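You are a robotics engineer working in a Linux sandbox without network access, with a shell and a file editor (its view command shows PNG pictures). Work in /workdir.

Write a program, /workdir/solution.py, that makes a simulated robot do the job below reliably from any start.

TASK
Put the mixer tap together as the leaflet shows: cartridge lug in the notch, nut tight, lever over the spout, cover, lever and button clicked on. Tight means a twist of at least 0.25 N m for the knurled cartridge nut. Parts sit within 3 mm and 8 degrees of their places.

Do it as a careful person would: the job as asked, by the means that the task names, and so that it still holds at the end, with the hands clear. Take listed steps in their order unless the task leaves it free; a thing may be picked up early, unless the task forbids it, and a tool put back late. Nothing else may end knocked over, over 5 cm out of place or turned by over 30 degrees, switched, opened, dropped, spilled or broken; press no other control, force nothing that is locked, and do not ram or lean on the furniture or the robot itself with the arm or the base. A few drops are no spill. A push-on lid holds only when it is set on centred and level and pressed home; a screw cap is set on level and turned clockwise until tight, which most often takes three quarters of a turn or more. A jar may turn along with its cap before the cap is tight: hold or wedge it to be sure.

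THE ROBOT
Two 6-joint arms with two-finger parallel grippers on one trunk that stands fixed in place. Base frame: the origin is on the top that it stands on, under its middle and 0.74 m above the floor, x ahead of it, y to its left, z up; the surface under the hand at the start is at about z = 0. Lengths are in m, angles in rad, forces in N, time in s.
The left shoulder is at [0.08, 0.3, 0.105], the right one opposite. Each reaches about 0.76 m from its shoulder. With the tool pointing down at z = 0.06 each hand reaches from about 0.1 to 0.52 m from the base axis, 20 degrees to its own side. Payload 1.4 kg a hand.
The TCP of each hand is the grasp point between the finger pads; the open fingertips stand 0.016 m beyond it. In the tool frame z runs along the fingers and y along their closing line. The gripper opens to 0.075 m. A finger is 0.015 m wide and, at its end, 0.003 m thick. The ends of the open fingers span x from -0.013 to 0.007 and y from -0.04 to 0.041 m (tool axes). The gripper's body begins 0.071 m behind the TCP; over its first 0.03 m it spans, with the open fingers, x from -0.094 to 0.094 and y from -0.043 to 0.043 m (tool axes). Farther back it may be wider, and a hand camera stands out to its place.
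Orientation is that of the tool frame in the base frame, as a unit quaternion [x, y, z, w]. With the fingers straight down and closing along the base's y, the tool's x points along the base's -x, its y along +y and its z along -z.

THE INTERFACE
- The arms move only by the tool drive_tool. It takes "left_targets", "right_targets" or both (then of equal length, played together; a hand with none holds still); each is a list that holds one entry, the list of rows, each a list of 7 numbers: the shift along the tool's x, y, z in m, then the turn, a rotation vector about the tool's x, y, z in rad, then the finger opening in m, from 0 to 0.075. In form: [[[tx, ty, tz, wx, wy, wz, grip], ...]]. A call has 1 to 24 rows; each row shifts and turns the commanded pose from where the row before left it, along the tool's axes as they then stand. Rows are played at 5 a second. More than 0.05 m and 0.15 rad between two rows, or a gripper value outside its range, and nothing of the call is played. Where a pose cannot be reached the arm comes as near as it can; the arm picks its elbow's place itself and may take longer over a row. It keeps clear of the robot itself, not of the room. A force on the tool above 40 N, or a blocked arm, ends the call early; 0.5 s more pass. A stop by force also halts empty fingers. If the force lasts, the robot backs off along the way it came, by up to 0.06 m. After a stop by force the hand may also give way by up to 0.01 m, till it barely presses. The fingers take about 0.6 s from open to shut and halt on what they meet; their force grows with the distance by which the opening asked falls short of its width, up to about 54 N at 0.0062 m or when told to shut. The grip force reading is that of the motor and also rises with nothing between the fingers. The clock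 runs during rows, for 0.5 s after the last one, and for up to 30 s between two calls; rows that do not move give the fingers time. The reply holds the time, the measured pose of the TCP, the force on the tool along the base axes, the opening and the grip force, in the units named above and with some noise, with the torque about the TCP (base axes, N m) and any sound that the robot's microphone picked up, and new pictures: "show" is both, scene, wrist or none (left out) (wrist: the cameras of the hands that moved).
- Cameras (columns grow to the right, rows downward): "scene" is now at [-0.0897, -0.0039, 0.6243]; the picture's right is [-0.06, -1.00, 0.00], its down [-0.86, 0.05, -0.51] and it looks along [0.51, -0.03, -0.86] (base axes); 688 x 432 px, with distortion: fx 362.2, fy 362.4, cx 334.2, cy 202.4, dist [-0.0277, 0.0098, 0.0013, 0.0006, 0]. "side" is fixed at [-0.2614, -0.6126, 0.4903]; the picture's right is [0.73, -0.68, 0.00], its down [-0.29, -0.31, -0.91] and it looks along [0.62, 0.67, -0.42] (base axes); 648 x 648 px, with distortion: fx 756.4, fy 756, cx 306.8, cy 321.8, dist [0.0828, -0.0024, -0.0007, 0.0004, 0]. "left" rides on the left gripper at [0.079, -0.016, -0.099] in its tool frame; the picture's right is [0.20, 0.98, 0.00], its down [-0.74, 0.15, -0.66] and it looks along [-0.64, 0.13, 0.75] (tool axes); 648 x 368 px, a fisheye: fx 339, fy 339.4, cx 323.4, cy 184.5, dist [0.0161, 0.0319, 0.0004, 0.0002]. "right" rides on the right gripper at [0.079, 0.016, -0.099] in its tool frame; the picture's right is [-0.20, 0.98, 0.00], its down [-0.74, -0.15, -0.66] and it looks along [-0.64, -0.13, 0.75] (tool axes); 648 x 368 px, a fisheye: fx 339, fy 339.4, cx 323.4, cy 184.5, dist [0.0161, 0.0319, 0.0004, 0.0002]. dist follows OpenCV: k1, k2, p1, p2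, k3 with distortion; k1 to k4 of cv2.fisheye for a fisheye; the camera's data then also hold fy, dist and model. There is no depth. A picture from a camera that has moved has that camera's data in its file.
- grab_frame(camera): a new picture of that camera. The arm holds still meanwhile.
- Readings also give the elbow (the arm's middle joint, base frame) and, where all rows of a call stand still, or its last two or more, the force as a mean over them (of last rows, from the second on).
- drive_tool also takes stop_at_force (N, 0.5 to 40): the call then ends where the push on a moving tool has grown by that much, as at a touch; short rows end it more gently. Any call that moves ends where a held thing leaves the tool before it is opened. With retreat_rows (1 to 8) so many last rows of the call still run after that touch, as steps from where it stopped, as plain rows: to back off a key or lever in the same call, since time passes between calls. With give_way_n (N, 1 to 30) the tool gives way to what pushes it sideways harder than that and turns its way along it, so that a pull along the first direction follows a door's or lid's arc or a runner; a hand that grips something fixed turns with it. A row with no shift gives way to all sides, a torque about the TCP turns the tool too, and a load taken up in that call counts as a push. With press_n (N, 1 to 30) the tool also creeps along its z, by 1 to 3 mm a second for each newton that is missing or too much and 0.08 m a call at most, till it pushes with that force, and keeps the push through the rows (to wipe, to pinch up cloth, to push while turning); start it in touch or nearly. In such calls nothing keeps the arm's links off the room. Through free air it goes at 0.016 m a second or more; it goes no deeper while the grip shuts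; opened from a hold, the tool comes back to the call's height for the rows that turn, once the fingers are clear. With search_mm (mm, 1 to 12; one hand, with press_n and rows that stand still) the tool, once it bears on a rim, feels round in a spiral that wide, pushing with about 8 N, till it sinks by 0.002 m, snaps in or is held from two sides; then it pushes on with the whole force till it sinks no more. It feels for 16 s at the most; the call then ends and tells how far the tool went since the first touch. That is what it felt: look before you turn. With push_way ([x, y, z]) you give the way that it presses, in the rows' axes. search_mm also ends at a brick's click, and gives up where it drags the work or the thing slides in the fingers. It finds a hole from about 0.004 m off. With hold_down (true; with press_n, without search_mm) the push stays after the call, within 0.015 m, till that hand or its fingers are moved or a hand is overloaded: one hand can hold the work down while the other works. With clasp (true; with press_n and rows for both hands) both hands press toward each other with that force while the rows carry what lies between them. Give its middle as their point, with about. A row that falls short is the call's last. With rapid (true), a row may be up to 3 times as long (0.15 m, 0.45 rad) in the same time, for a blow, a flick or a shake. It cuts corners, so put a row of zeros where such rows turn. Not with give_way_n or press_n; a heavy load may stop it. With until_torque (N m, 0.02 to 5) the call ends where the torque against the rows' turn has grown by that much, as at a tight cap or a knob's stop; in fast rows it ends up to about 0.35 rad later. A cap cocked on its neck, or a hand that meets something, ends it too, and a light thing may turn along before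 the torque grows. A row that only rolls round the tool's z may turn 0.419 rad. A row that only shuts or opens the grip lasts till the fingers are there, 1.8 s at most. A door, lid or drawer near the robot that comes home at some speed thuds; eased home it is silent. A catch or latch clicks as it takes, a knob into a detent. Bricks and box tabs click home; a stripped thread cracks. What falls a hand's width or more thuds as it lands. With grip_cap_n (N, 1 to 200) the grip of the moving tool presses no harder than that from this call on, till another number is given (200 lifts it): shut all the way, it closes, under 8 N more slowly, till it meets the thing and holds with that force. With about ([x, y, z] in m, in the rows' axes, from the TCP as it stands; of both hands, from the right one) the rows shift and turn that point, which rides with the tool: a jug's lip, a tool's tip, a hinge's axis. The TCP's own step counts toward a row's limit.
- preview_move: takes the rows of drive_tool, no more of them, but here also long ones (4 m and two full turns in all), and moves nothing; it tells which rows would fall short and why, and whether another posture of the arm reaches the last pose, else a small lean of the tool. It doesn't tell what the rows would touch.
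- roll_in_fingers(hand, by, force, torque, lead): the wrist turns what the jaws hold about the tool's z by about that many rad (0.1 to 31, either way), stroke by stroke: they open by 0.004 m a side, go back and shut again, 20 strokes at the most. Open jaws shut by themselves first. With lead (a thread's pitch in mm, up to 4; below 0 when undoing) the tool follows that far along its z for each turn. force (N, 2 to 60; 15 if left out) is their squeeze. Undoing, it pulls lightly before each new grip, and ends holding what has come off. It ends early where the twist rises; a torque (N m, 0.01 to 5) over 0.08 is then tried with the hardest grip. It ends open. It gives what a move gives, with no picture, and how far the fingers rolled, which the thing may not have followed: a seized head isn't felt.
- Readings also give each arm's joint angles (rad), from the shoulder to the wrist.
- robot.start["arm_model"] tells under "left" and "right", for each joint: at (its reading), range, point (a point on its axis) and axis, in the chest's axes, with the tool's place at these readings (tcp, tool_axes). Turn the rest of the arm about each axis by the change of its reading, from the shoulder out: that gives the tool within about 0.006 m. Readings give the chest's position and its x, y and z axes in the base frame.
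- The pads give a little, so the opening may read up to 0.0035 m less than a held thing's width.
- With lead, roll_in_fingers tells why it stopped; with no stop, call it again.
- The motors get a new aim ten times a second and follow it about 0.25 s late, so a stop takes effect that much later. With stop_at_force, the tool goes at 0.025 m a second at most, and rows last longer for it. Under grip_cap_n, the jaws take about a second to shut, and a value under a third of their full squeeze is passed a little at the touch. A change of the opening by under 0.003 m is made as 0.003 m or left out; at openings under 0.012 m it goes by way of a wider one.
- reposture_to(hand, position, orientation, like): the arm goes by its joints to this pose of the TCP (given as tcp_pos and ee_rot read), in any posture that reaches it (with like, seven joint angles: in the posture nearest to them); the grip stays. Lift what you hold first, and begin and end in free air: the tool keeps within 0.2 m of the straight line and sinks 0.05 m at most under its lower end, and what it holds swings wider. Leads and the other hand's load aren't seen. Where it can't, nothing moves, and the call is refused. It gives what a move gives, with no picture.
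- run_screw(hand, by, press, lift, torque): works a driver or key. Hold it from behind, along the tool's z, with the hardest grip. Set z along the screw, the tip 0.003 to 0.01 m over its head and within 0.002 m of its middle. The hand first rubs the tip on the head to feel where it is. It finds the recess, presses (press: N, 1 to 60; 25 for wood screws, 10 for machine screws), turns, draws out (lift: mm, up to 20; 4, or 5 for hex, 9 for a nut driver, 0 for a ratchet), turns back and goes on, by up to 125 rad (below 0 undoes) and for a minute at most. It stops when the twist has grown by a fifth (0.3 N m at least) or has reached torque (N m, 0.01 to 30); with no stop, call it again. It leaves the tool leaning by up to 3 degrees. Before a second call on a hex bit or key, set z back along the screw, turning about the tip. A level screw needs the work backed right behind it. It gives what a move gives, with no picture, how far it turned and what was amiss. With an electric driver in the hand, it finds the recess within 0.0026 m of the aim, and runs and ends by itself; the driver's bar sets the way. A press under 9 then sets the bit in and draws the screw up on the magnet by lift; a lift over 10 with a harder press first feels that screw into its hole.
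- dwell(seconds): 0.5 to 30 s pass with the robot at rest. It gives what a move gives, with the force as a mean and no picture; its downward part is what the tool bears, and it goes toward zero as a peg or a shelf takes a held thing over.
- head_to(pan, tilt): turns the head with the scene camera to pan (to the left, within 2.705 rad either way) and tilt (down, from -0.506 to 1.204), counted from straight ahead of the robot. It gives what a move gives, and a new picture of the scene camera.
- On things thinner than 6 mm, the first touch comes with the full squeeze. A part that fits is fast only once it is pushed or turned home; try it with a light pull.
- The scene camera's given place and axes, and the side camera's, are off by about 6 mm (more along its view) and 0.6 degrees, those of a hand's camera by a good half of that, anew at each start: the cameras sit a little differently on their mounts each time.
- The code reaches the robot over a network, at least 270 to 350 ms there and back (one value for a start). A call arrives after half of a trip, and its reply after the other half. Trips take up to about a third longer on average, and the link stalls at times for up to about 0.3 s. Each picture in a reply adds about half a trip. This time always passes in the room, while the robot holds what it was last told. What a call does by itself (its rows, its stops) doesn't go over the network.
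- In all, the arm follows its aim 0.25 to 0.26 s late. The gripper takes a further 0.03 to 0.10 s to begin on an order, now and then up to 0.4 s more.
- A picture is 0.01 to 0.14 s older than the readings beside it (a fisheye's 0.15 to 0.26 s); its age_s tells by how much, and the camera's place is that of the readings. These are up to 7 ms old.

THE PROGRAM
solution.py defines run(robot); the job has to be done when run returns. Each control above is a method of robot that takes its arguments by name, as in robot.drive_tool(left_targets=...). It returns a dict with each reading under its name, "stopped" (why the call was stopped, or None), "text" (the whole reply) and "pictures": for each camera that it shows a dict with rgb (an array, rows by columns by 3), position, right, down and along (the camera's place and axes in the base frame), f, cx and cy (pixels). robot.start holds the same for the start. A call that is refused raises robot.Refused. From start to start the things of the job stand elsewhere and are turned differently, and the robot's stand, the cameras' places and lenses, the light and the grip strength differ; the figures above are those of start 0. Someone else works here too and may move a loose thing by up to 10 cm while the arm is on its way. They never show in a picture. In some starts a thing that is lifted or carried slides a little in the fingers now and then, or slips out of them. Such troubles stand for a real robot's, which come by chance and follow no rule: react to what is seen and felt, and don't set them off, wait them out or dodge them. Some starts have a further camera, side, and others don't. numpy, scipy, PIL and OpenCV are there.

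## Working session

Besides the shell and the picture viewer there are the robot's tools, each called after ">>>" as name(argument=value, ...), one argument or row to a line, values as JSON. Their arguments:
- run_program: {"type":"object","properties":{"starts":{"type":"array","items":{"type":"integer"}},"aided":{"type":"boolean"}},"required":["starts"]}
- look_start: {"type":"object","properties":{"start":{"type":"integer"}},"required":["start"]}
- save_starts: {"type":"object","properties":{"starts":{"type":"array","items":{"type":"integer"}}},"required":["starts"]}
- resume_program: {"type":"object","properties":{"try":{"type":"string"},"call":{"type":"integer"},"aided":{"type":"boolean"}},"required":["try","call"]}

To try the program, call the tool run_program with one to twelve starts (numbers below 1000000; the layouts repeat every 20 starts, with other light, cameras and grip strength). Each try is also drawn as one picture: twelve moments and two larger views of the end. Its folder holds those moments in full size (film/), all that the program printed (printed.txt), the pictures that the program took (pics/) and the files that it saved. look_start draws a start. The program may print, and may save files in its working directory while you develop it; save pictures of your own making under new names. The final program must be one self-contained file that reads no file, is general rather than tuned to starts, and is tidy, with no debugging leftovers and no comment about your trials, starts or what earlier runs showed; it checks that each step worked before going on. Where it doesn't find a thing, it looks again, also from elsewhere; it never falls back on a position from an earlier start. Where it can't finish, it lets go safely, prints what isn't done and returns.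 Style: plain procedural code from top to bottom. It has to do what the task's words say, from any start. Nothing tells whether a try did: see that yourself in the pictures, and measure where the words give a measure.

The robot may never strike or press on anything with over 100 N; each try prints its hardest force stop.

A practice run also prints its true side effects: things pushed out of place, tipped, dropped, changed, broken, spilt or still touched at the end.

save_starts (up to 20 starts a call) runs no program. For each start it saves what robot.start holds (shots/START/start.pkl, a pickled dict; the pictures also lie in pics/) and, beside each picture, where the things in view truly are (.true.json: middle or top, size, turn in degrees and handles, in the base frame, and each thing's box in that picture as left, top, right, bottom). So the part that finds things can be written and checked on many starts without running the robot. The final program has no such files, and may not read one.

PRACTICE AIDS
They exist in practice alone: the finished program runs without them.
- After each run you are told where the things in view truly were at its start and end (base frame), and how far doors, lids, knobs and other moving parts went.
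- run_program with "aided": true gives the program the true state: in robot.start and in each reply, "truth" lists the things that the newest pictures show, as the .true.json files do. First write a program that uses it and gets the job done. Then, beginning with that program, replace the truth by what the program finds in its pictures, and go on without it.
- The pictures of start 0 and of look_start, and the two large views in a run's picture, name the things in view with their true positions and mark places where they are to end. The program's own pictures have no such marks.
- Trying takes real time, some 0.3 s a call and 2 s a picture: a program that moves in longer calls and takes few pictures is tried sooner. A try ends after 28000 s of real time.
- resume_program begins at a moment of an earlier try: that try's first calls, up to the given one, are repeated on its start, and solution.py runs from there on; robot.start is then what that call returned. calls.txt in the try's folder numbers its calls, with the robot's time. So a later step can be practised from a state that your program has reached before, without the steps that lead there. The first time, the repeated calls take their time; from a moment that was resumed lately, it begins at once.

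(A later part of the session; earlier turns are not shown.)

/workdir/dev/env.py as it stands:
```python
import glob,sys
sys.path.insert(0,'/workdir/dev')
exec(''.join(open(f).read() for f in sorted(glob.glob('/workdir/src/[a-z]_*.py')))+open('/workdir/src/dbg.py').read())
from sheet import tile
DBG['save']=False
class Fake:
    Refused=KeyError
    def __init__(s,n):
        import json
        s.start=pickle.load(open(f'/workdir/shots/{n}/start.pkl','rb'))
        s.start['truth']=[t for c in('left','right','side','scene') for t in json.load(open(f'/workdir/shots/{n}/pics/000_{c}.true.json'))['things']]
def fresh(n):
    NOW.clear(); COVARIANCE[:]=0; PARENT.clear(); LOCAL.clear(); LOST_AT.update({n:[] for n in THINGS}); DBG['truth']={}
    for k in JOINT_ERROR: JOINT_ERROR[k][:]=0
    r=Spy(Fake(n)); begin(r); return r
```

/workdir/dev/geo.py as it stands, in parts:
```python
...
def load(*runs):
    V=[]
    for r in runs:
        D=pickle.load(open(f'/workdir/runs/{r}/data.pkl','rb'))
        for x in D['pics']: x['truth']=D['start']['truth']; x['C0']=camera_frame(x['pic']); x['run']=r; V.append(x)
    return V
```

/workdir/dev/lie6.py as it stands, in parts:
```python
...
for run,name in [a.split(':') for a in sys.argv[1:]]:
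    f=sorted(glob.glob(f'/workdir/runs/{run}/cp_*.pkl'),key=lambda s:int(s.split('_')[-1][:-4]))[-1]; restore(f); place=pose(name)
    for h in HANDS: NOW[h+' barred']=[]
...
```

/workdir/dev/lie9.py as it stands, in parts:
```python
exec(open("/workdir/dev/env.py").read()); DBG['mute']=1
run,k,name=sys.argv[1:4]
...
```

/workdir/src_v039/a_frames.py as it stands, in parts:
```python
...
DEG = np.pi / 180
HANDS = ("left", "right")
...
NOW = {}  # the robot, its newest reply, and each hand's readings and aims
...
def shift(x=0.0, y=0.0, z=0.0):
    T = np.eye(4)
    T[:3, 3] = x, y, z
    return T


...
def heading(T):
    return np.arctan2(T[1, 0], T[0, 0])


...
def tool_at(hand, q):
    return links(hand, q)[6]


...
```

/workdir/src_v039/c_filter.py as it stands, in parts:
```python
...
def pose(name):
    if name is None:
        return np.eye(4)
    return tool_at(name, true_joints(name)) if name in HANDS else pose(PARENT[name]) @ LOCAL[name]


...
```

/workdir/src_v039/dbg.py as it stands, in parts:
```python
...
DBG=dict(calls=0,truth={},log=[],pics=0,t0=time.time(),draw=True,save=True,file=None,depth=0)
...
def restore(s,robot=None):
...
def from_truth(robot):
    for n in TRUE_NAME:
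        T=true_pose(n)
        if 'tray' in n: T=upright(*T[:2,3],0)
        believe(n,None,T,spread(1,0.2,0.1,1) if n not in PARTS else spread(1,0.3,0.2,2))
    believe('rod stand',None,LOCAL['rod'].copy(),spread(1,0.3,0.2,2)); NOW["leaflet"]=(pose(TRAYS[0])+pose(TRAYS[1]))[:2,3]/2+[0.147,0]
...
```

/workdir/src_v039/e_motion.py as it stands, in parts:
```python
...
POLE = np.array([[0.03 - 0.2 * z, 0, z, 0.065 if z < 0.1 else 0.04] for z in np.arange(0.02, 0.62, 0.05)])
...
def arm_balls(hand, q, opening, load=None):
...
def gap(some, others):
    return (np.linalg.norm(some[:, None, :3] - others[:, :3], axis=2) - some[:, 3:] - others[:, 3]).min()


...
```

>>> run_program(
  starts=[135,136,137,138,139,140,141,142,143,144,145,146],
)

```text
start 135: the program ran to its end; ended at 888 s after 546 calls; force stops 0; side effects: none; picture: runs/040_start135/film.png
truly, at the start (base frame, m): tap body middle [0.3, -0.039, 0.056], turned -79.0 degrees; seal plate middle [0.185, 0.185, 0.011], turned -90.0 degrees; tap cartridge middle [0.26, 0.253, 0.034], turned -180.0 degrees; waste rod middle [0.36, -0.305, 0.053], turned -90.0 degrees; knurled cartridge nut middle [0.35, 0.19, 0.017], turned -90.0 degrees; dome cover middle [0.345, -0.22, 0.024], turned -90.0 degrees; tap lever middle [0.217, -0.225, 0.021], turned -90.0 degrees; lever button middle [0.21, -0.305, 0.011], turned -90.0 degrees; green lever tray middle [0.27, -0.26, 0.02], turned -90.0 degrees; green cartridge tray middle [0.27, 0.22, 0.006], turned -90.0 degrees; mixer tap leaflet middle [0.517, -0.02, 0.133], turned -90.0 degrees
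truly, at the end (base frame, m): tap body middle [0.3, -0.039, 0.056], turned -79.0 degrees; seal plate middle [0.323, -0.035, 0.09], turned -157.0 degrees; tap cartridge middle [0.325, -0.034, 0.125], turned -77.0 degrees; waste rod middle [0.366, -0.026, 0.083], turned -23.0 degrees; knurled cartridge nut middle [0.324, -0.034, 0.116], turned -23.0 degrees; dome cover middle [0.324, -0.034, 0.119], turned 56.0 degrees; tap lever middle [0.291, -0.04, 0.154], turned -79.0 degrees; lever button middle [0.323, -0.034, 0.169], turned -39.0 degrees; green lever tray middle [0.27, -0.26, 0.02], turned -90.0 degrees; green cartridge tray middle [0.27, 0.22, 0.006], turned -90.0 degrees
c335 nut turns 2.99 twist 0.64
c461 LOSE button [0.212, -0.306, 0.005] yaw 34 tilt 0 pic 58
c461 found button [0.302, -0.284, 0.005] yaw -142 tilt 0 
c461 TROUBLE fit_part button the button is not where it was
c546 == end: sim 888s real 1564s cpu 45s pics 76

start 136: the program ran to its end; ended at 848 s after 539 calls; force stops 0; side effects: none; picture: runs/040_start136/film.png
truly, at the start (base frame, m): tap body middle [0.26, -0.147, 0.056], turned -80.0 degrees; seal plate middle [0.185, 0.085, 0.011], turned -90.0 degrees; tap cartridge middle [0.26, 0.153, 0.034], turned -180.0 degrees; waste rod middle [0.36, -0.405, 0.053], turned -90.0 degrees; knurled cartridge nut middle [0.35, 0.09, 0.017], turned -90.0 degrees; dome cover middle [0.345, -0.32, 0.024], turned -90.0 degrees; tap lever middle [0.217, -0.325, 0.021], turned -90.0 degrees; lever button middle [0.21, -0.405, 0.011], turned -90.0 degrees; green lever tray middle [0.27, -0.36, 0.02], turned -90.0 degrees; mixer tap leaflet middle [0.517, -0.12, 0.133], turned -90.0 degrees; green cartridge tray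 middle [0.27, 0.12, 0.006], turned -90.0 degrees
truly, at the end (base frame, m): tap body middle [0.26, -0.147, 0.056], turned -80.0 degrees; seal plate middle [0.283, -0.144, 0.09], turned -54.0 degrees; tap cartridge middle [0.285, -0.143, 0.125], turned -80.0 degrees; waste rod middle [0.326, -0.136, 0.083], turned -1.0 degrees; knurled cartridge nut middle [0.283, -0.143, 0.116], turned -52.0 degrees; dome cover middle [0.283, -0.143, 0.119], turned 28.0 degrees; tap lever middle [0.251, -0.149, 0.154], turned -80.0 degrees; lever button middle [0.283, -0.143, 0.169], turned -92.0 degrees; green lever tray middle [0.27, -0.36, 0.02], turned -90.0 degrees; mixer tap leaflet middle [0.517, -0.12, 0.133], turned -90.0 degrees
c337 nut turns 3.0 twist 0.54
c539 == end: sim 848s real 1453s cpu 45s pics 73

start 137: the program ran to its end; ended at 832 s after 512 calls; force stops 0; side effects: none; picture: runs/040_start137/film.png
truly, at the start (base frame, m): tap body middle [0.314, -0.034, 0.056], turned -97.0 degrees; seal plate middle [0.235, 0.135, 0.011], turned -90.0 degrees; tap cartridge middle [0.31, 0.203, 0.034], turned -180.0 degrees; waste rod middle [0.41, -0.355, 0.053], turned -90.0 degrees; knurled cartridge nut middle [0.4, 0.14, 0.017], turned -90.0 degrees; dome cover middle [0.395, -0.27, 0.024], turned -90.0 degrees; tap lever middle [0.267, -0.275, 0.021], turned -90.0 degrees; lever button middle [0.26, -0.355, 0.011], turned -90.0 degrees; green lever tray middle [0.32, -0.31, 0.02], turned -90.0 degrees; green cartridge tray middle [0.32, 0.17, 0.006], turned -90.0 degrees; mixer tap leaflet middle [0.567, -0.07, 0.133], turned -90.0 degrees
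truly, at the end (base frame, m): tap body middle [0.314, -0.034, 0.056], turned -97.0 degrees; seal plate middle [0.338, -0.037, 0.09], turned -99.0 degrees; tap cartridge middle [0.34, -0.037, 0.125], turned -94.0 degrees; waste rod middle [0.382, -0.042, 0.083], turned -31.0 degrees; knurled cartridge nut middle [0.339, -0.037, 0.116], turned -25.0 degrees; dome cover middle [0.339, -0.037, 0.119], turned 34.0 degrees; tap lever middle [0.306, -0.033, 0.154], turned -97.0 degrees; lever button middle [0.339, -0.037, 0.169], turned -84.0 degrees; green lever tray middle [0.32, -0.31, 0.02], turned -90.0 degrees; green cartridge tray middle [0.32, 0.17, 0.006], turned -90.0 degrees
c298 nut turns 2.99 twist 0.52
c512 == end: sim 832s real 1449s cpu 46s pics 74

start 138: the program ran to its end; ended at 721 s after 403 calls; force stops 0; side effects: none; picture: runs/040_start138/film.png
truly, at the start (base frame, m): tap body middle [0.242, -0.019, 0.056], turned -60.0 degrees; seal plate middle [0.185, 0.185, 0.011], turned -90.0 degrees; tap cartridge middle [0.26, 0.253, 0.034], turned -180.0 degrees; waste rod middle [0.36, -0.305, 0.053], turned -90.0 degrees; knurled cartridge nut middle [0.35, 0.19, 0.017], turned -90.0 degrees; dome cover middle [0.345, -0.22, 0.024], turned -90.0 degrees; tap lever middle [0.217, -0.225, 0.021], turned -90.0 degrees; lever button middle [0.21, -0.305, 0.011], turned -90.0 degrees; green lever tray middle [0.27, -0.26, 0.02], turned -90.0 degrees; green cartridge tray middle [0.27, 0.22, 0.006], turned -90.0 degrees; mixer tap leaflet middle [0.517, -0.02, 0.133], turned -90.0 degrees
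truly, at the end (base frame, m): tap body middle [0.242, -0.019, 0.056], turned -60.0 degrees; seal plate middle [0.262, -0.007, 0.09], turned -158.0 degrees; tap cartridge middle [0.264, -0.006, 0.125], turned -61.0 degrees; waste rod middle [0.301, 0.015, 0.083], turned -2.0 degrees; knurled cartridge nut middle [0.263, -0.007, 0.116], turned 5.0 degrees; dome cover middle [0.263, -0.007, 0.119], turned 57.0 degrees; tap lever middle [0.234, -0.023, 0.154], turned -60.0 degrees; lever button middle [0.262, -0.006, 0.169], turned 36.0 degrees; green lever tray middle [0.27, -0.26, 0.02], turned -90.0 degrees; green cartridge tray middle [0.27, 0.22, 0.006], turned -90.0 degrees
c106 SLID nut [ 0.9 -0.   6.2  0.  -1.6  0. ] 0.82 pic 27
c220 nut turns 2.99 twist 0.57
c395 SLID rod [0. 0. 0. 0. 0. 0.] 0.00 pic 70
c403 == end: sim 720s real 1253s cpu 49s pics 73

start 139: the program ran to its end; ended at 759 s after 440 calls; force stops 0; side effects: none; picture: runs/040_start139/film.png
truly, at the start (base frame, m): tap body middle [0.356, -0.025, 0.056], turned 16.0 degrees; seal plate middle [0.285, 0.185, 0.011], turned -90.0 degrees; tap cartridge middle [0.36, 0.253, 0.034], turned -180.0 degrees; waste rod middle [0.46, -0.305, 0.053], turned -90.0 degrees; knurled cartridge nut middle [0.45, 0.19, 0.017], turned -90.0 degrees; dome cover middle [0.445, -0.22, 0.024], turned -90.0 degrees; tap lever middle [0.317, -0.225, 0.021], turned -90.0 degrees; lever button middle [0.31, -0.305, 0.011], turned -90.0 degrees; green lever tray middle [0.37, -0.26, 0.02], turned -90.0 degrees; green cartridge tray middle [0.37, 0.22, 0.006], turned -90.0 degrees; mixer tap leaflet middle [0.622, -0.032, 0.133], turned -90.0 degrees; blue sleeve tray middle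 [0.57, 0.484, -0.189], turned -90.0 degrees
truly, at the end (base frame, m): tap body middle [0.356, -0.025, 0.056], turned 16.0 degrees; seal plate middle [0.349, -0.002, 0.09], turned -145.0 degrees; tap cartridge middle [0.348, 0.0, 0.125], turned 14.0 degrees; waste rod middle [0.335, 0.041, 0.083], turned 63.0 degrees; knurled cartridge nut middle [0.349, -0.002, 0.116], turned -26.0 degrees; dome cover middle [0.349, -0.002, 0.119], turned -62.0 degrees; tap lever middle [0.358, -0.033, 0.154], turned 17.0 degrees; lever button middle [0.349, -0.001, 0.169], turned 40.0 degrees; green lever tray middle [0.37, -0.26, 0.02], turned -90.0 degrees; green cartridge tray middle [0.37, 0.22, 0.006], turned -90.0 degrees
c231 nut turns 2.98 twist 0.57
c397 SLID rod [0. 0. 0. 0. 0. 0.] 0.00 pic 72
c440 == end: sim 759s real 1270s cpu 46s pics 76

start 140: the program ran to its end; ended at 947 s after 530 calls; force stops 0; side effects: none; picture: runs/040_start140/film.png
truly, at the start (base frame, m): tap body middle [0.25, -0.007, 0.056], turned -28.0 degrees; seal plate middle [0.185, 0.185, 0.011], turned -90.0 degrees; tap cartridge middle [0.26, 0.253, 0.034], turned -180.0 degrees; waste rod middle [0.36, -0.305, 0.053], turned -90.0 degrees; knurled cartridge nut middle [0.35, 0.19, 0.017], turned -90.0 degrees; dome cover middle [0.345, -0.22, 0.024], turned -90.0 degrees; tap lever middle [0.217, -0.225, 0.021], turned -90.0 degrees; lever button middle [0.21, -0.305, 0.011], turned -90.0 degrees; green lever tray middle [0.27, -0.26, 0.02], turned -90.0 degrees; green cartridge tray middle [0.27, 0.22, 0.006], turned -90.0 degrees; mixer tap leaflet middle [0.517, -0.02, 0.133], turned -90.0 degrees
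truly, at the end (base frame, m): tap body middle [0.25, -0.007, 0.056], turned -28.0 degrees; seal plate middle [0.262, 0.015, 0.09], turned -160.0 degrees; tap cartridge middle [0.262, 0.016, 0.125], turned -29.0 degrees; waste rod middle [0.282, 0.054, 0.083], turned 25.0 degrees; knurled cartridge nut middle [0.261, 0.014, 0.116], turned -44.0 degrees; dome cover middle [0.261, 0.014, 0.119], turned 38.0 degrees; tap lever middle [0.246, -0.014, 0.154], turned -28.0 degrees; lever button middle [0.261, 0.015, 0.169], turned -105.0 degrees; green lever tray middle [0.27, -0.26, 0.02], turned -90.0 degrees; green cartridge tray middle [0.27, 0.22, 0.006], turned -90.0 degrees
c14 LOSE lever [0.252, -0.225, 0.005] yaw 158 tilt 0 pic 4
c14 found lever [0.252, -0.226, 0.005] yaw 180 tilt 0 
c118 ! drive_tool stopped in row 6 (left hand): the held thing left the tool; the commanded pose is now the measured one
c119 LOSE nut [0.352, 0.189, 0.048] yaw -156 tilt 0 pic 27
c119 TROUBLE fit_part nut the nut slipped out of the fingers
c124 found nut [0.353, 0.19, 0.005] yaw 165 tilt 0 
c251 nut turns 2.97 twist 0.59
c330 ! drive_tool stopped in row 6 (right hand): the held thing left the tool; the commanded pose is now the measured one
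c331 LOSE lever [0.252, -0.225, 0.048] yaw 180 tilt 0 pic 58
c331 TROUBLE fit_part lever the lever slipped out of the fingers
c336 found lever [0.261, -0.238, 0.005] yaw -149 tilt 0 
c477 ! drive_tool left hand out of reach, approached as far as the arm can: row 19 (row 19: the arm can't take that pose from this posture; short by 0.008 m and 0.017 rad)
c477 TROUBLE fit_part rod the left arm was stopped (out of reach)
c530 == end: sim 947s real 1453s cpu 59s pics 89

start 141: the program ran to its end; ended at 844 s after 493 calls; force stops 0; side effects: none; picture: runs/040_start141/film.png
truly, at the start (base frame, m): tap body middle [0.234, 0.001, 0.056], turned -71.0 degrees; seal plate middle [0.185, 0.185, 0.011], turned -90.0 degrees; tap cartridge middle [0.26, 0.253, 0.034], turned -180.0 degrees; waste rod middle [0.36, -0.305, 0.053], turned -90.0 degrees; knurled cartridge nut middle [0.35, 0.19, 0.017], turned -90.0 degrees; dome cover middle [0.345, -0.22, 0.024], turned -90.0 degrees; tap lever middle [0.217, -0.225, 0.021], turned -90.0 degrees; lever button middle [0.21, -0.305, 0.011], turned -90.0 degrees; green lever tray middle [0.27, -0.26, 0.02], turned -90.0 degrees; green cartridge tray middle [0.27, 0.22, 0.006], turned -90.0 degrees; mixer tap leaflet middle [0.517, -0.02, 0.133], turned -90.0 degrees
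truly, at the end (base frame, m): tap body middle [0.234, 0.001, 0.056], turned -71.0 degrees; seal plate middle [0.257, 0.008, 0.09], turned -175.0 degrees; tap cartridge middle [0.258, 0.009, 0.125], turned -74.0 degrees; waste rod middle [0.299, 0.021, 0.083], turned -6.0 degrees; knurled cartridge nut middle [0.257, 0.008, 0.116], turned -24.0 degrees; dome cover middle [0.257, 0.008, 0.119], turned 53.0 degrees; tap lever middle [0.226, -0.002, 0.154], turned -71.0 degrees; lever button middle [0.257, 0.009, 0.169], turned -109.0 degrees; green lever tray middle [0.27, -0.26, 0.02], turned -90.0 degrees; green cartridge tray middle [0.27, 0.22, 0.006], turned -90.0 degrees
c113 LOSE nut [0.351, 0.188, 0.005] yaw 105 tilt 0 pic 24
c113 TROUBLE fit_part nut the nut is not where it was
c116 found nut [0.373, 0.246, 0.005] yaw -167 tilt 1 
c240 nut turns 2.97 twist 0.52
c321 ! drive_tool left hand out of reach, approached as far as the arm can: row 1 (row 1: the arm would meet the robot's body; short by 0.009 m and 0.017 rad)
c321 TROUBLE fit_part lever the left arm was stopped (out of reach)
c329 ! drive_tool left hand out of reach, approached as far as the arm can: row 4 (row 4: the arm would meet the robot's body; short by 0.007 m and 0.0 rad)
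c329 TROUBLE fit_part lever the left arm was stopped (out of reach)
c493 == end: sim 844s real 1382s cpu 52s pics 82

start 142: the program ran to its end; ended at 978 s after 575 calls; force stops 0; side effects: none; picture: runs/040_start142/film.png
truly, at the start (base frame, m): tap body middle [0.286, -0.004, 0.056], turned -74.0 degrees; seal plate middle [0.235, 0.185, 0.011], turned -90.0 degrees; tap cartridge middle [0.31, 0.253, 0.034], turned -180.0 degrees; waste rod middle [0.41, -0.305, 0.053], turned -90.0 degrees; knurled cartridge nut middle [0.4, 0.19, 0.017], turned -90.0 degrees; dome cover middle [0.395, -0.22, 0.024], turned -90.0 degrees; tap lever middle [0.267, -0.225, 0.021], turned -90.0 degrees; lever button middle [0.26, -0.305, 0.011], turned -90.0 degrees; green lever tray middle [0.32, -0.26, 0.02], turned -90.0 degrees; green cartridge tray middle [0.32, 0.22, 0.006], turned -90.0 degrees; mixer tap leaflet middle [0.572, -0.006, 0.133], turned -90.0 degrees; globe bulb middle [0.432, -0.564, -0.15], turned -90.0 degrees; globe bulb middle [0.52, -0.564, -0.15], turned -90.0 degrees; blue bulb tray middle [0.52, -0.524, -0.184], turned -90.0 degrees; globe bulb middle [0.608, -0.564, -0.15], turned -90.0 degrees
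truly, at the end (base frame, m): tap body middle [0.286, -0.004, 0.056], turned -74.0 degrees; seal plate middle [0.309, 0.002, 0.09], turned -8.0 degrees; tap cartridge middle [0.311, 0.003, 0.125], turned -72.0 degrees; waste rod middle [0.351, 0.015, 0.083], turned -19.0 degrees; knurled cartridge nut middle [0.309, 0.002, 0.116], turned -15.0 degrees; dome cover middle [0.309, 0.002, 0.119], turned 54.0 degrees; tap lever middle [0.278, -0.007, 0.154], turned -74.0 degrees; lever button middle [0.309, 0.002, 0.169], turned -11.0 degrees; green lever tray middle [0.32, -0.26, 0.02], turned -90.0 degrees; green cartridge tray middle [0.32, 0.22, 0.006], turned -90.0 degrees
c26 LOSE seal [0.236, 0.184, 0.005] yaw 51 tilt 0 pic 10
c26 found seal [0.296, 0.171, 0.005] yaw -149 tilt 0 
c26 TROUBLE fit_part seal the seal is not where it was
c126 ! drive_tool stopped in row 6 (left hand): the held thing left the tool; the commanded pose is now the measured one
c127 LOSE nut [0.402, 0.187, 0.048] yaw 147 tilt 0 pic 29
c127 TROUBLE fit_part nut the nut slipped out of the fingers
c131 found nut [0.401, 0.188, 0.005] yaw 174 tilt 0 
c349 nut turns 2.99 twist 0.56
c575 == end: sim 978s real 1645s cpu 53s pics 82

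start 143: the program ran to its end; ended at 915 s after 555 calls; force stops 0; side effects: none; picture: runs/040_start143/film.png
truly, at the start (base frame, m): tap body middle [0.27, -0.02, 0.056], turned 105.0 degrees; seal plate middle [0.185, 0.185, 0.011], turned -90.0 degrees; tap cartridge middle [0.26, 0.253, 0.034], turned -180.0 degrees; waste rod middle [0.36, -0.305, 0.053], turned -90.0 degrees; knurled cartridge nut middle [0.35, 0.19, 0.017], turned -90.0 degrees; dome cover middle [0.345, -0.22, 0.024], turned -90.0 degrees; tap lever middle [0.217, -0.225, 0.021], turned -90.0 degrees; lever button middle [0.21, -0.305, 0.011], turned -90.0 degrees; green lever tray middle [0.27, -0.26, 0.02], turned -90.0 degrees; green cartridge tray middle [0.27, 0.22, 0.006], turned -90.0 degrees; mixer tap leaflet middle [0.517, -0.02, 0.133], turned -90.0 degrees
truly, at the end (base frame, m): tap body middle [0.27, -0.02, 0.056], turned 105.0 degrees; tap cartridge middle [0.245, -0.027, 0.125], turned 102.0 degrees; waste rod middle [0.204, -0.038, 0.083], turned -5.0 degrees; knurled cartridge nut middle [0.247, -0.026, 0.116], turned -24.0 degrees; dome cover middle [0.247, -0.026, 0.119], turned 88.0 degrees; tap lever middle [0.278, -0.018, 0.154], turned 104.0 degrees; lever button middle [0.247, -0.026, 0.169], turned -86.0 degrees; green lever tray middle [0.27, -0.26, 0.02], turned -90.0 degrees; green cartridge tray middle [0.27, 0.22, 0.006], turned -90.0 degrees
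c329 nut turns 3.03 twist 0.57
c423 TROUBLE fit_part lever no grip on the lever leads to the tap
c524 SLID rod [0. 0. 0. 0. 0. 0.] 0.00 pic 75
c555 == end: sim 914s real 1695s cpu 55s pics 78

start 144: the program ran to its end; ended at 812 s after 483 calls; force stops 0; side effects: none; picture: runs/040_start144/film.png
truly, at the start (base frame, m): tap body middle [0.381, -0.04, 0.056], turned -99.0 degrees; seal plate middle [0.282, 0.188, 0.011], turned -89.0 degrees; tap cartridge middle [0.356, 0.258, 0.034], turned -179.0 degrees; waste rod middle [0.46, -0.305, 0.053], turned -90.0 degrees; knurled cartridge nut middle [0.447, 0.195, 0.017], turned -89.0 degrees; dome cover middle [0.445, -0.22, 0.024], turned -90.0 degrees; tap lever middle [0.317, -0.225, 0.021], turned -90.0 degrees; lever button middle [0.31, -0.305, 0.011], turned -90.0 degrees; green lever tray middle [0.37, -0.26, 0.02], turned -90.0 degrees; green cartridge tray middle [0.367, 0.224, 0.006], turned -89.0 degrees; mixer tap leaflet middle [0.617, -0.02, 0.133], turned -90.0 degrees
truly, at the end (base frame, m): tap body middle [0.381, -0.04, 0.056], turned -99.0 degrees; seal plate middle [0.406, -0.044, 0.09], turned -136.0 degrees; tap cartridge middle [0.407, -0.044, 0.125], turned -99.0 degrees; waste rod middle [0.448, -0.05, 0.083], turned -34.0 degrees; knurled cartridge nut middle [0.405, -0.044, 0.116], turned -80.0 degrees; dome cover middle [0.405, -0.044, 0.119], turned -6.0 degrees; tap lever middle [0.373, -0.039, 0.154], turned -99.0 degrees; lever button middle [0.405, -0.044, 0.169], turned -130.0 degrees; green lever tray middle [0.37, -0.26, 0.02], turned -90.0 degrees; green cartridge tray middle [0.367, 0.224, 0.006], turned -89.0 degrees
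c114 ! drive_tool stopped in row 6 (left hand): the held thing left the tool; the commanded pose is now the measured one
c115 LOSE nut [0.482, 0.105, 0.185] yaw -135 tilt 12 pic 26
c115 TROUBLE fit_part nut the nut slipped out of the fingers
c119 found nut [0.469, 0.251, 0.005] yaw -143 tilt 1 
c148 SLID nut [ 0.6  0.   3.6 -0.  -3.5  0.1] 0.78 pic 34
c179 TROUBLE screw_nut there is no room to grip the nut
c263 nut turns 2.98 twist 0.59
c483 == end: sim 812s real 1307s cpu 49s pics 83

start 145: the program ran to its end; ended at 922 s after 573 calls; force stops 0; side effects: none; picture: runs/040_start145/film.png
truly, at the start (base frame, m): tap body middle [0.376, -0.026, 0.056], turned 59.0 degrees; seal plate middle [0.285, 0.185, 0.011], turned -90.0 degrees; tap cartridge middle [0.36, 0.253, 0.034], turned -180.0 degrees; waste rod middle [0.46, -0.305, 0.053], turned -90.0 degrees; knurled cartridge nut middle [0.45, 0.19, 0.017], turned -90.0 degrees; dome cover middle [0.445, -0.22, 0.024], turned -90.0 degrees; tap lever middle [0.317, -0.225, 0.021], turned -90.0 degrees; lever button middle [0.31, -0.305, 0.011], turned -90.0 degrees; green lever tray middle [0.37, -0.26, 0.02], turned -90.0 degrees; green cartridge tray middle [0.37, 0.22, 0.006], turned -90.0 degrees; mixer tap leaflet middle [0.617, -0.02, 0.133], turned -90.0 degrees
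truly, at the end (base frame, m): tap body middle [0.376, -0.026, 0.056], turned 59.0 degrees; seal plate middle [0.356, -0.013, 0.09], turned -150.0 degrees; tap cartridge middle [0.354, -0.013, 0.125], turned 58.0 degrees; waste rod middle [0.317, 0.009, 0.083], turned -31.0 degrees; knurled cartridge nut middle [0.356, -0.014, 0.116], turned -56.0 degrees; dome cover middle [0.356, -0.014, 0.119], turned -2.0 degrees; tap lever middle [0.383, -0.031, 0.154], turned 58.0 degrees; lever button middle [0.356, -0.013, 0.169], turned -85.0 degrees; green lever tray middle [0.37, -0.26, 0.02], turned -90.0 degrees; green cartridge tray middle [0.37, 0.22, 0.006], turned -90.0 degrees
c346 nut turns 3.03 twist 0.57
c428 TROUBLE fit_part lever no grip on the lever leads to the tap
c446 SLID lever [0. 0. 0. 0. 0. 0.] 0.49 pic 62
c573 == end: sim 922s real 1606s cpu 53s pics 81

start 146: the program ran to its end; ended at 800 s after 482 calls; force stops 0; side effects: none; picture: runs/040_start146/film.png
truly, at the start (base frame, m): tap body middle [0.249, 0.032, 0.056], turned 156.0 degrees; seal plate middle [0.185, 0.235, 0.011], turned -90.0 degrees; tap cartridge middle [0.26, 0.303, 0.034], turned -180.0 degrees; waste rod middle [0.36, -0.255, 0.053], turned -90.0 degrees; knurled cartridge nut middle [0.35, 0.24, 0.017], turned -90.0 degrees; dome cover middle [0.345, -0.17, 0.024], turned -90.0 degrees; tap lever middle [0.217, -0.175, 0.021], turned -90.0 degrees; lever button middle [0.21, -0.255, 0.011], turned -90.0 degrees; green cartridge tray middle [0.27, 0.27, 0.006], turned -90.0 degrees; green lever tray middle [0.27, -0.21, 0.02], turned -90.0 degrees; mixer tap leaflet middle [0.52, 0.018, 0.133], turned -90.0 degrees
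truly, at the end (base frame, m): tap body middle [0.249, 0.032, 0.056], turned 156.0 degrees; seal plate middle [0.239, 0.01, 0.09], turned -26.0 degrees; tap cartridge middle [0.238, 0.009, 0.125], turned 156.0 degrees; waste rod middle [0.221, -0.03, 0.083], turned 17.0 degrees; knurled cartridge nut middle [0.239, 0.01, 0.116], turned -58.0 degrees; dome cover middle [0.239, 0.01, 0.119], turned 12.0 degrees; tap lever middle [0.252, 0.04, 0.154], turned 156.0 degrees; lever button middle [0.239, 0.01, 0.169], turned -101.0 degrees; green cartridge tray middle [0.27, 0.27, 0.006], turned -90.0 degrees; green lever tray middle [0.27, -0.21, 0.02], turned -90.0 degrees
c21 LOSE seal [0.185, 0.236, 0.005] yaw -18 tilt 0 pic 8
c21 found seal [0.237, 0.239, 0.005] yaw -148 tilt 0 
c21 TROUBLE fit_part seal the seal is not where it was
c279 nut turns 3.0 twist 0.79
c344 ! drive_tool left hand out of reach, approached as far as the arm can: row 1 (row 1: the arm would meet the robot's body; short by 0.005 m and 0.017 rad)
c344 TROUBLE fit_part lever the left arm was stopped (out of reach)
c358 SLID lever [0. 0. 0. 0. 0. 0.] 0.48 pic 58
c482 == end: sim 800s real 1391s cpu 50s pics 78
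```

```bash
cd /workdir; cd dev; cat > bar1.py <<'EOF'
exec(open("/workdir/dev/env.py").read()); DBG['mute']=1
for run in sorted(glob.glob('/workdir/runs/0[34][06]_start*'))+sorted(glob.glob('/workdir/runs/027_start*')):
    fs=sorted(glob.glob(f'{run}/cp_*.pkl'),key=lambda s:int(s.split('_')[-1][:-4]))
    if not fs: continue
    try: restore(fs[-1])
    except Exception as e: continue
    txt=[l[l.index('(row')+1:][:60] for l in open(run+'/printed.txt') if 'out of reach, appr' in l]
    i=0
    for h in HANDS:
        for q in NOW[h+' barred']:
            b=arm_balls(h,q,0.068); d=np.linalg.norm(b[:,None,:3]-POLE[:,:3],axis=2)-b[:,3:]-POLE[:,3]; k=np.unravel_index(d.argmin(),d.shape)
            print(run[-12:],h,q.round(2),'tcp',tool_at(h,q)[:3,3].round(2),f'pole gap {d.min()*1000:.0f} ball {k[0]} at',b[k[0],:3].round(3),'pole z',POLE[k[1],2].round(2),f'self {gap(b[15:],b[:6])*1000:.0f}',txt[i:i+1]); i+=1
EOF
python3 bar1.py; grep -B8 -A3 "no room to grip the nut" ../runs/040_start144/log.txt | cut -c1-170
```

```text
030_start122 right [-0.05 -0.32  2.51  0.53  0.12  0.24] tcp [ 0.26 -0.31  0.03] pole gap 179 ball 1 at [ 0.03 -0.3   0.11] pole z 0.07 self 36 ["row 1: the arm would meet the robot's body; short by 0.02 m "]
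036_start126 left [-1.35  0.75  1.22  0.86  0.6   1.07] tcp [ 0.24 -0.17  0.03] pole gap 80 ball 7 at [0.12 0.07 0.33] pole z 0.32 self 254 ["row 1: the arm would meet the robot's body; short by 0.006 m"]
040_start140 left [ 0.37 -0.55  0.97  1.42 -0.    0.08] tcp [0.2  0.35 0.47] pole gap 160 ball 7 at [-0.08  0.25  0.36] pole z 0.37 self 112 ["row 19: the arm can't take that pose from this posture; shor"]
040_start141 left [-1.34  0.87  1.    0.83  0.4   0.72] tcp [ 0.24 -0.23  0.03] pole gap 81 ball 7 at [0.13 0.05 0.31] pole z 0.27 self 261 ["row 1: the arm would meet the robot's body; short by 0.009 m"]
040_start141 left [-1.38  0.72  1.22  0.62  0.53  0.7 ] tcp [ 0.24 -0.22  0.06] pole gap 82 ball 7 at [0.12 0.07 0.33] pole z 0.32 self 275 ["row 4: the arm would meet the robot's body; short by 0.007 m"]
040_start146 left [-1.35  0.75  1.22  0.85  0.61  1.07] tcp [ 0.24 -0.18  0.03] pole gap 79 ball 7 at [0.12 0.07 0.33] pole z 0.32 self 255 ["row 1: the arm would meet the robot's body; short by 0.005 m"]
027_start101 left [-1.34  0.86  1.02  0.8   0.41  0.71] tcp [ 0.25 -0.23  0.03] pole gap 83 ball 7 at [0.13 0.05 0.31] pole z 0.27 self 265 ["row 1: the arm would meet the robot's body; short by 0.005 m"]
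027_start106 left [-1.35  0.75  1.21  0.86  0.61  1.08] tcp [ 0.24 -0.18  0.03] pole gap 79 ball 7 at [0.12 0.07 0.33] pole z 0.32 self 255 ["row 1: the arm would meet the robot's body; short by 0.009 m"]
027_start106 left [-0.91 -0.85  1.58  1.37  0.35  0.62] tcp [0.17 0.22 0.35] pole gap 181 ball 0 at [0.07 0.3  0.03] pole z 0.02 self 112 ['row 10: joint 4 at its end (1 is at the shoulder); short by ']
027_start107 right [0.35 0.52 1.16 1.41 0.27 1.38] tcp [ 0.41 -0.15  0.13] pole gap 170 ball 0 at [ 0.03 -0.29  0.04] pole z 0.02 self 196 ['row 1: joint 4 at its end (1 is at the shoulder); short by 0']
c175     pic 35 left 0.1s: right t 0.84/50|tap 0.76/11|cartrid 0.75/43|nut 0.79/47|cover 0.78/135|lever 0.72/30|button 0.76/23|rod 0.76/66
c175   -> rel [  0.2  -0.1 107.8] tilt 0.5 yaw 0.0 F [-0.4, 0.0, -0.5] w 0.0601
c175 == screw_nut(): sim 309s real 512s cpu 30s pics 36
c175 screw_nut
c176   pic 36 scene 0.1s: left tr 0.59/41|right t 0.83/95|tap 0.77/196|cartrid 0.74/48|nut 0.79/62|cover 0.77/140|lever 0.75/140|button 0.76/65|rod 0.82/64
c176   stroke right [ 15. 100. -25.]
c176   grip nut right lean 15 yaw 37
c179   pic 37 right 0.1s: left tr 0.85/59|right t 0.76/16|tap 0.76/50|cartrid 0.77/45|nut 0.80/52|cover 0.77/35
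c179   TROUBLE screw_nut there is no room to grip the nut
c179 back_off left
c179 back_off right
c182 == screw_nut(): sim 325s real 530s cpu 31s pics 38
```

```bash
cd /workdir; cat src/[a-z]_*.py > /tmp/final.py; python3 - <<'EOF'
import ast,re
s=open('/tmp/final.py').read(); t=ast.parse(s)
names=[n.id for n in ast.walk(t) if isinstance(n,ast.Name) and isinstance(n.ctx,ast.Load)]
defs=[n.name for n in ast.walk(t) if isinstance(n,(ast.FunctionDef,ast.ClassDef))]+[x.id for n in t.body if isinstance(n,ast.Assign) for tt in n.targets for x in ast.walk(tt) if isinstance(x,ast.Name)]
print('unused:',[d for d in defs if d not in names])
for f in ast.walk(t):
    if isinstance(f,ast.FunctionDef):
        loads={n.id for n in ast.walk(f) if isinstance(n,ast.Name) and isinstance(n.ctx,ast.Load)}
        st={n.id for n in ast.walk(f) if isinstance(n,ast.Name) and isinstance(n.ctx,ast.Store)}|{a.arg for a in f.args.args}
        u=st-loads-{'_'}
        if u: print(f.name,'unused locals',u)
L=s.split('\n'); print(len(L),'lines; longer than 120:',sum(len(l)>120 for l in L),'max',max(map(len,L)))
print(sorted(set(re.findall(r'NOW(?:\.\w+\(|\[)(?:hand \+ |other \+ )?"([^"]+)"',s))))
EOF
```

```text
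unused: ['doubt', 'run']
new_side unused locals {'q'}
1771 lines; longer than 120: 28 max 133
[' aim', ' barred', ' grip', ' joints', ' opening', ' slack', ' stopped', ' views', ' yield', 'aside', 'clicked', 'leaflet', 'nut turned', 'reply', 'robot', 'taken lying', 'taken with']
```

```bash
cd /workdir/dev; cat > bar2.py <<'EOF'
exec(open("/workdir/dev/env.py").read()); DBG['mute']=1
out=[]
for run in sorted(glob.glob('/workdir/runs/0[234][0679]_start*')):
    if not os.path.exists(run+'/log.pkl') or int(run.split('/')[-1][:3])<27: continue
    for e in pickle.load(open(run+'/log.pkl','rb')):
        for hand,side in zip(HANDS,(-1,1)):
            a=e['r'].get(hand+'_joint angles')
            if a: out.append([side*a[0]*side, a[1],a[3],a[4],side,int(run.split('start')[-1]),'robot\'s body' in e['r']['text'] and hand+' hand' in e['r']['text']])
out=np.unique(np.array(out,float).round(2),axis=0)
print('inward swing (a0*...)',out[:,0].min(),out[:,0].max(),len(out))
big=out[np.abs(out[:,0])>1.25]
import collections
for key,g in sorted(collections.Counter((int(r[5]),int(r[4]),round(r[0],1),round(r[1],1),int(r[6])) for r in big).items()): print(key,g,end='; ')
EOF
python3 bar2.py
```

```text
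inward swing (a0*...) -0.9 1.97 17470
(0, -1, np.float64(1.4), np.float64(-0.1), 0) 1; (0, 1, np.float64(1.4), np.float64(-1.2), 0) 1; (0, 1, np.float64(1.5), np.float64(0.2), 0) 1; (0, 1, np.float64(2.0), np.float64(-1.4), 0) 1; (1, 1, np.float64(1.3), np.float64(0.2), 0) 1; (3, -1, np.float64(1.3), np.float64(-0.0), 0) 1; (3, -1, np.float64(1.4), np.float64(-0.0), 0) 1; (3, -1, np.float64(1.4), np.float64(0.2), 0) 1; (3, 1, np.float64(1.4), np.float64(-0.1), 0) 1; (6, -1, np.float64(1.5), np.float64(-0.0), 0) 1; (6, 1, np.float64(1.3), np.float64(0.9), 0) 8; (7, -1, np.float64(1.3), np.float64(0.9), 0) 1; (12, 1, np.float64(1.3), np.float64(0.8), 0) 6; (12, 1, np.float64(1.4), np.float64(0.8), 0) 8; (12, 1, np.float64(1.4), np.float64(0.9), 0) 1; (16, 1, np.float64(1.3), np.float64(0.6), 0) 5; (17, -1, np.float64(1.4), np.float64(-0.7), 0) 1; (100, -1, np.float64(1.3), np.float64(-0.8), 0) 1; (100, -1, np.float64(1.3), np.float64(-0.0), 0) 1; (100, -1, np.float64(1.4), np.float64(-0.7), 0) 1; (100, -1, np.float64(1.8), np.float64(-0.8), 0) 1; (101, -1, np.float64(1.3), np.float64(0.8), 0) 2; (101, -1, np.float64(1.3), np.float64(0.8), 1) 1; (101, -1, np.float64(1.3), np.float64(0.9), 0) 1; (101, -1, np.float64(1.4), np.float64(0.8), 0) 2; (101, -1, np.float64(1.4), np.float64(0.9), 0) 1; (103, 1, np.float64(1.3), np.float64(-0.2), 0) 2; (106, -1, np.float64(1.3), np.float64(0.1), 0) 1; (106, -1, np.float64(1.3), np.float64(0.7), 0) 1; (106, -1, np.float64(1.3), np.float64(0.8), 0) 5; (106, -1, np.float64(1.4), np.float64(0.7), 0) 4; (106, -1, np.float64(1.4), np.float64(0.7), 1) 1; (106, -1, np.float64(1.6), np.float64(-1.2), 0) 1; (106, -1, np.float64(1.6), np.float64(-0.8), 0) 1; (106, 1, np.float64(1.3), np.float64(0.9), 0) 4; (106, 1, np.float64(1.3), np.float64(1.0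), 0) 1; (109, -1, np.float64(1.3), np.float64(0.9), 0) 5; (114, -1, np.float64(1.3), np.float64(0.1), 0) 1; (114, -1, np.float64(1.3), np.float64(0.9), 0) 10; (115, -1, np.float64(1.3), np.float64(0.9), 0) 7; (116, -1, np.float64(1.3), np.float64(0.6), 0) 25; (117, -1, np.float64(1.3), np.float64(0.5), 0) 1; (117, 1, np.float64(1.3), np.float64(0.8), 0) 1; (118, -1, np.float64(1.3), np.float64(0.8), 0) 4; (121, -1, np.float64(1.3), np.float64(0.8), 0) 1; (121, -1, np.float64(1.3), np.float64(0.9), 0) 3; (123, -1, np.float64(1.4), np.float64(0.3), 0) 1; (126, -1, np.float64(1.3), np.float64(0.7), 0) 1; (126, -1, np.float64(1.3), np.float64(0.8), 0) 7; (126, -1, np.float64(1.4), np.float64(0.7), 0) 5; (126, -1, np.float64(1.4), np.float64(0.7), 1) 1; (126, 1, np.float64(1.4), np.float64(0.8), 0) 7; (127, -1, np.float64(1.3), np.float64(-0.0), 0) 1; (129, -1, np.float64(1.3), np.float64(0.2), 0) 1; (129, -1, np.float64(1.3), np.float64(0.9), 0) 4; (133, -1, np.float64(1.3), np.float64(0.8), 0) 1; (133, -1, np.float64(1.3), np.float64(0.9), 0) 1; (134, -1, np.float64(1.3), np.float64(0.3), 0) 1; (134, -1, np.float64(1.3), np.float64(0.9), 0) 7; (135, -1, np.float64(1.3), np.float64(0.9), 0) 7; (136, -1, np.float64(1.3), np.float64(-0.2), 0) 1; (136, -1, np.float64(1.3), np.float64(-0.1), 0) 1; (136, -1, np.float64(1.3), np.float64(-0.0), 0) 1; (136, -1, np.float64(1.3), np.float64(0.6), 0) 23; (136, -1, np.float64(1.4), np.float64(0.6), 0) 1; (138, -1, np.float64(1.3), np.float64(0.8), 0) 5; (139, 1, np.float64(1.3), np.float64(0.5), 0) 1; (140, -1, np.float64(1.3), np.float64(-1.0), 0) 1; (140, -1, np.float64(1.6), np.float64(-0.5), 0) 1; (141, -1, np.float64(1.3), np.float64(-1.2), 0) 1; (141, -1, np.float64(1.3), np.float64(-1.0), 0) 1; (141, -1, np.float64(1.3), np.float64(0.8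), 0) 4; (141, -1, np.float64(1.3), np.float64(0.9), 0) 3; (141, -1, np.float64(1.4), np.float64(0.7), 0) 3; (141, -1, np.float64(1.4), np.float64(0.7), 1) 1; (141, -1, np.float64(1.4), np.float64(0.8), 0) 1; (141, -1, np.float64(1.4), np.float64(0.8), 1) 1; (143, -1, np.float64(1.4), np.float64(0.1), 0) 1; (143, 1, np.float64(1.4), np.float64(-0.2), 0) 1; (146, -1, np.float64(1.3), np.float64(0.7), 0) 1; (146, -1, np.float64(1.3), np.float64(0.8), 0) 4; (146, -1, np.float64(1.4), np.float64(0.7), 0) 5; (146, -1, np.float64(1.4), np.float64(0.7), 1) 1; (146, 1, np.float64(1.3), np.float64(-0.1), 0) 1; (146, 1, np.float64(1.4), np.float64(0.8), 0) 1; (146, 1, np.float64(1.4), np.float64(1.0), 0) 1; 
```

```bash
cd /workdir/dev; cat plan1.py; grep -n "doubt" ../src/*.py *.py | cut -c1-90 | head; python3 - <<'EOF'
exec(open("/workdir/dev/env.py").read()); DBG['mute']=1
for n in range(200,220):
    r=fresh(n); from_truth(r); T=pose('tap'); m=(pose('left tray')+pose('right tray'))[:2,3]/2
    print(n%20,m.round(2),(T@shift(0.0243))[:2,3].round(3),((T@shift(0.0243))[:2,3]-m).round(3),round(heading(T)/DEG),end=' | ')
EOF
```

```text
exec(open("/workdir/dev/env.py").read())
def desc(name,place,hand,grip):
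    T=place@grip; return f"{hand[0]}{np.arccos(-T[2,2])/DEG:.0f}"
for n in map(int,sys.argv[1].split(',')):
    r=fresh(n); from_truth(r); t=time.time(); line=f'{n}: '
    for h in HANDS: NOW[h+' joints']=PARKED[h].copy()
    for name in PARTS:
        w,hand,grip=choose_grip(name,pose(name),goals_on_tap(name))
        if hand is None:
            S=stopovers(name); w2,hand,grip=choose_grip(name,pose(name),S); line+=f'[stop {len(S)} {w2:.2f} '
            c,goal=best_goal(hand,name,grip,S,surroundings(hand,skip=(name,),alone=True)); line+=f'{desc(name,pose(name),hand,grip)} to {goal[:2,3]} {heading(goal)/DEG:.0f}] '
            believe(name,None,goal,0); w,hand,grip=choose_grip(name,pose(name),goals_on_tap(name))
        line+=f'{name[:3]} {desc(name,pose(name),hand,grip)} {w:.2f} | '
        if name=="rod":
            c,goal=best_goal(hand,name,grip,goals_on_tap(name),surroundings(hand,skip=(name,),alone=True)); x,y,_=(inv(pose("tap")@seat(name,0))@goal@grip@LOCAL[hand+" camera"])[:3,3]; line+=f"bearing {np.arctan2(y,x)/DEG:.0f} ease {c:.2f} "
        believe(name,'tap',seat(name,SEAT[name]),0)
        if name=='nut':
            NOW['nut turned']=0; o=longest_stroke(); line+=f'stroke {o[0][0]}{o[1]/DEG:.0f} {(o[2]-o[3])/DEG:.0f} | '
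    print(line,f'{time.time()-t:.0f}s',flush=True)
../src/c_filter.py:61:def doubt(name, other):
bias1.py:16:        C=doubt(name,'tap')[:3,:3]; R=turn(2,-y)[:3,:3]@pose(name)[:3,:3]
cams.py:14:    return pose(cam),out,doubt(cam,None)
refilter.py:18:    for h in HANDS: print(h,JOINT_ERROR[h+' zero']/DEG,sds(doubt(h,'tap')))
0 [ 0.27 -0.02] [ 0.25 -0.01] [-0.02  0.01] -118 | 1 [ 0.27 -0.02] [0.23 0.  ] [-0.04  0.02] -161 | 2 [ 0.32 -0.02] [ 0.29 -0.  ] [-0.03  0.02] -164 | 3 [ 0.27 -0.02] [ 0.27 -0.02] [0. 0.] 15 | 4 [ 0.37 -0.02] [ 0.38 -0.04] [ 0.01 -0.02] 171 | 5 [ 0.37 -0.02] [ 0.38 -0.03] [ 0.01 -0.01] -31 | 6 [0.27 0.03] [0.25 0.03] [-0.02  0.  ] 66 | 7 [ 0.37 -0.12] [ 0.41 -0.13] [ 0.04 -0.01] 90 | 8 [0.27 0.03] [0.25 0.04] [-0.02  0.01] 172 | 9 [ 0.27 -0.02] [ 0.24 -0.03] [-0.03 -0.01] 113 | 10 [ 0.37 -0.02] [ 0.39 -0.04] [ 0.02 -0.02] 14 | 11 [ 0.27 -0.02] [ 0.27 -0.01] [-0.    0.01] -140 | 12 [ 0.27 -0.02] [ 0.29 -0.01] [0.02 0.01] 76 | 13 [ 0.37 -0.02] [0.37 0.01] [-0.    0.03] -180 | 14 [ 0.27 -0.02] [ 0.26 -0.03] [-0.01 -0.01] 155 | 15 [ 0.27 -0.02] [ 0.3  -0.04] [ 0.03 -0.02] -169 | 16 [ 0.27 -0.12] [ 0.26 -0.15] [-0.01 -0.03] -170 | 17 [ 0.32 -0.07] [ 0.31 -0.03] [-0.01  0.04] 173 | 18 [ 0.27 -0.02] [ 0.24 -0.02] [-0.03  0.  ] -150 | 19 [ 0.37 -0.02] [ 0.36 -0.03] [-0.01 -0.01] -74 | 
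```

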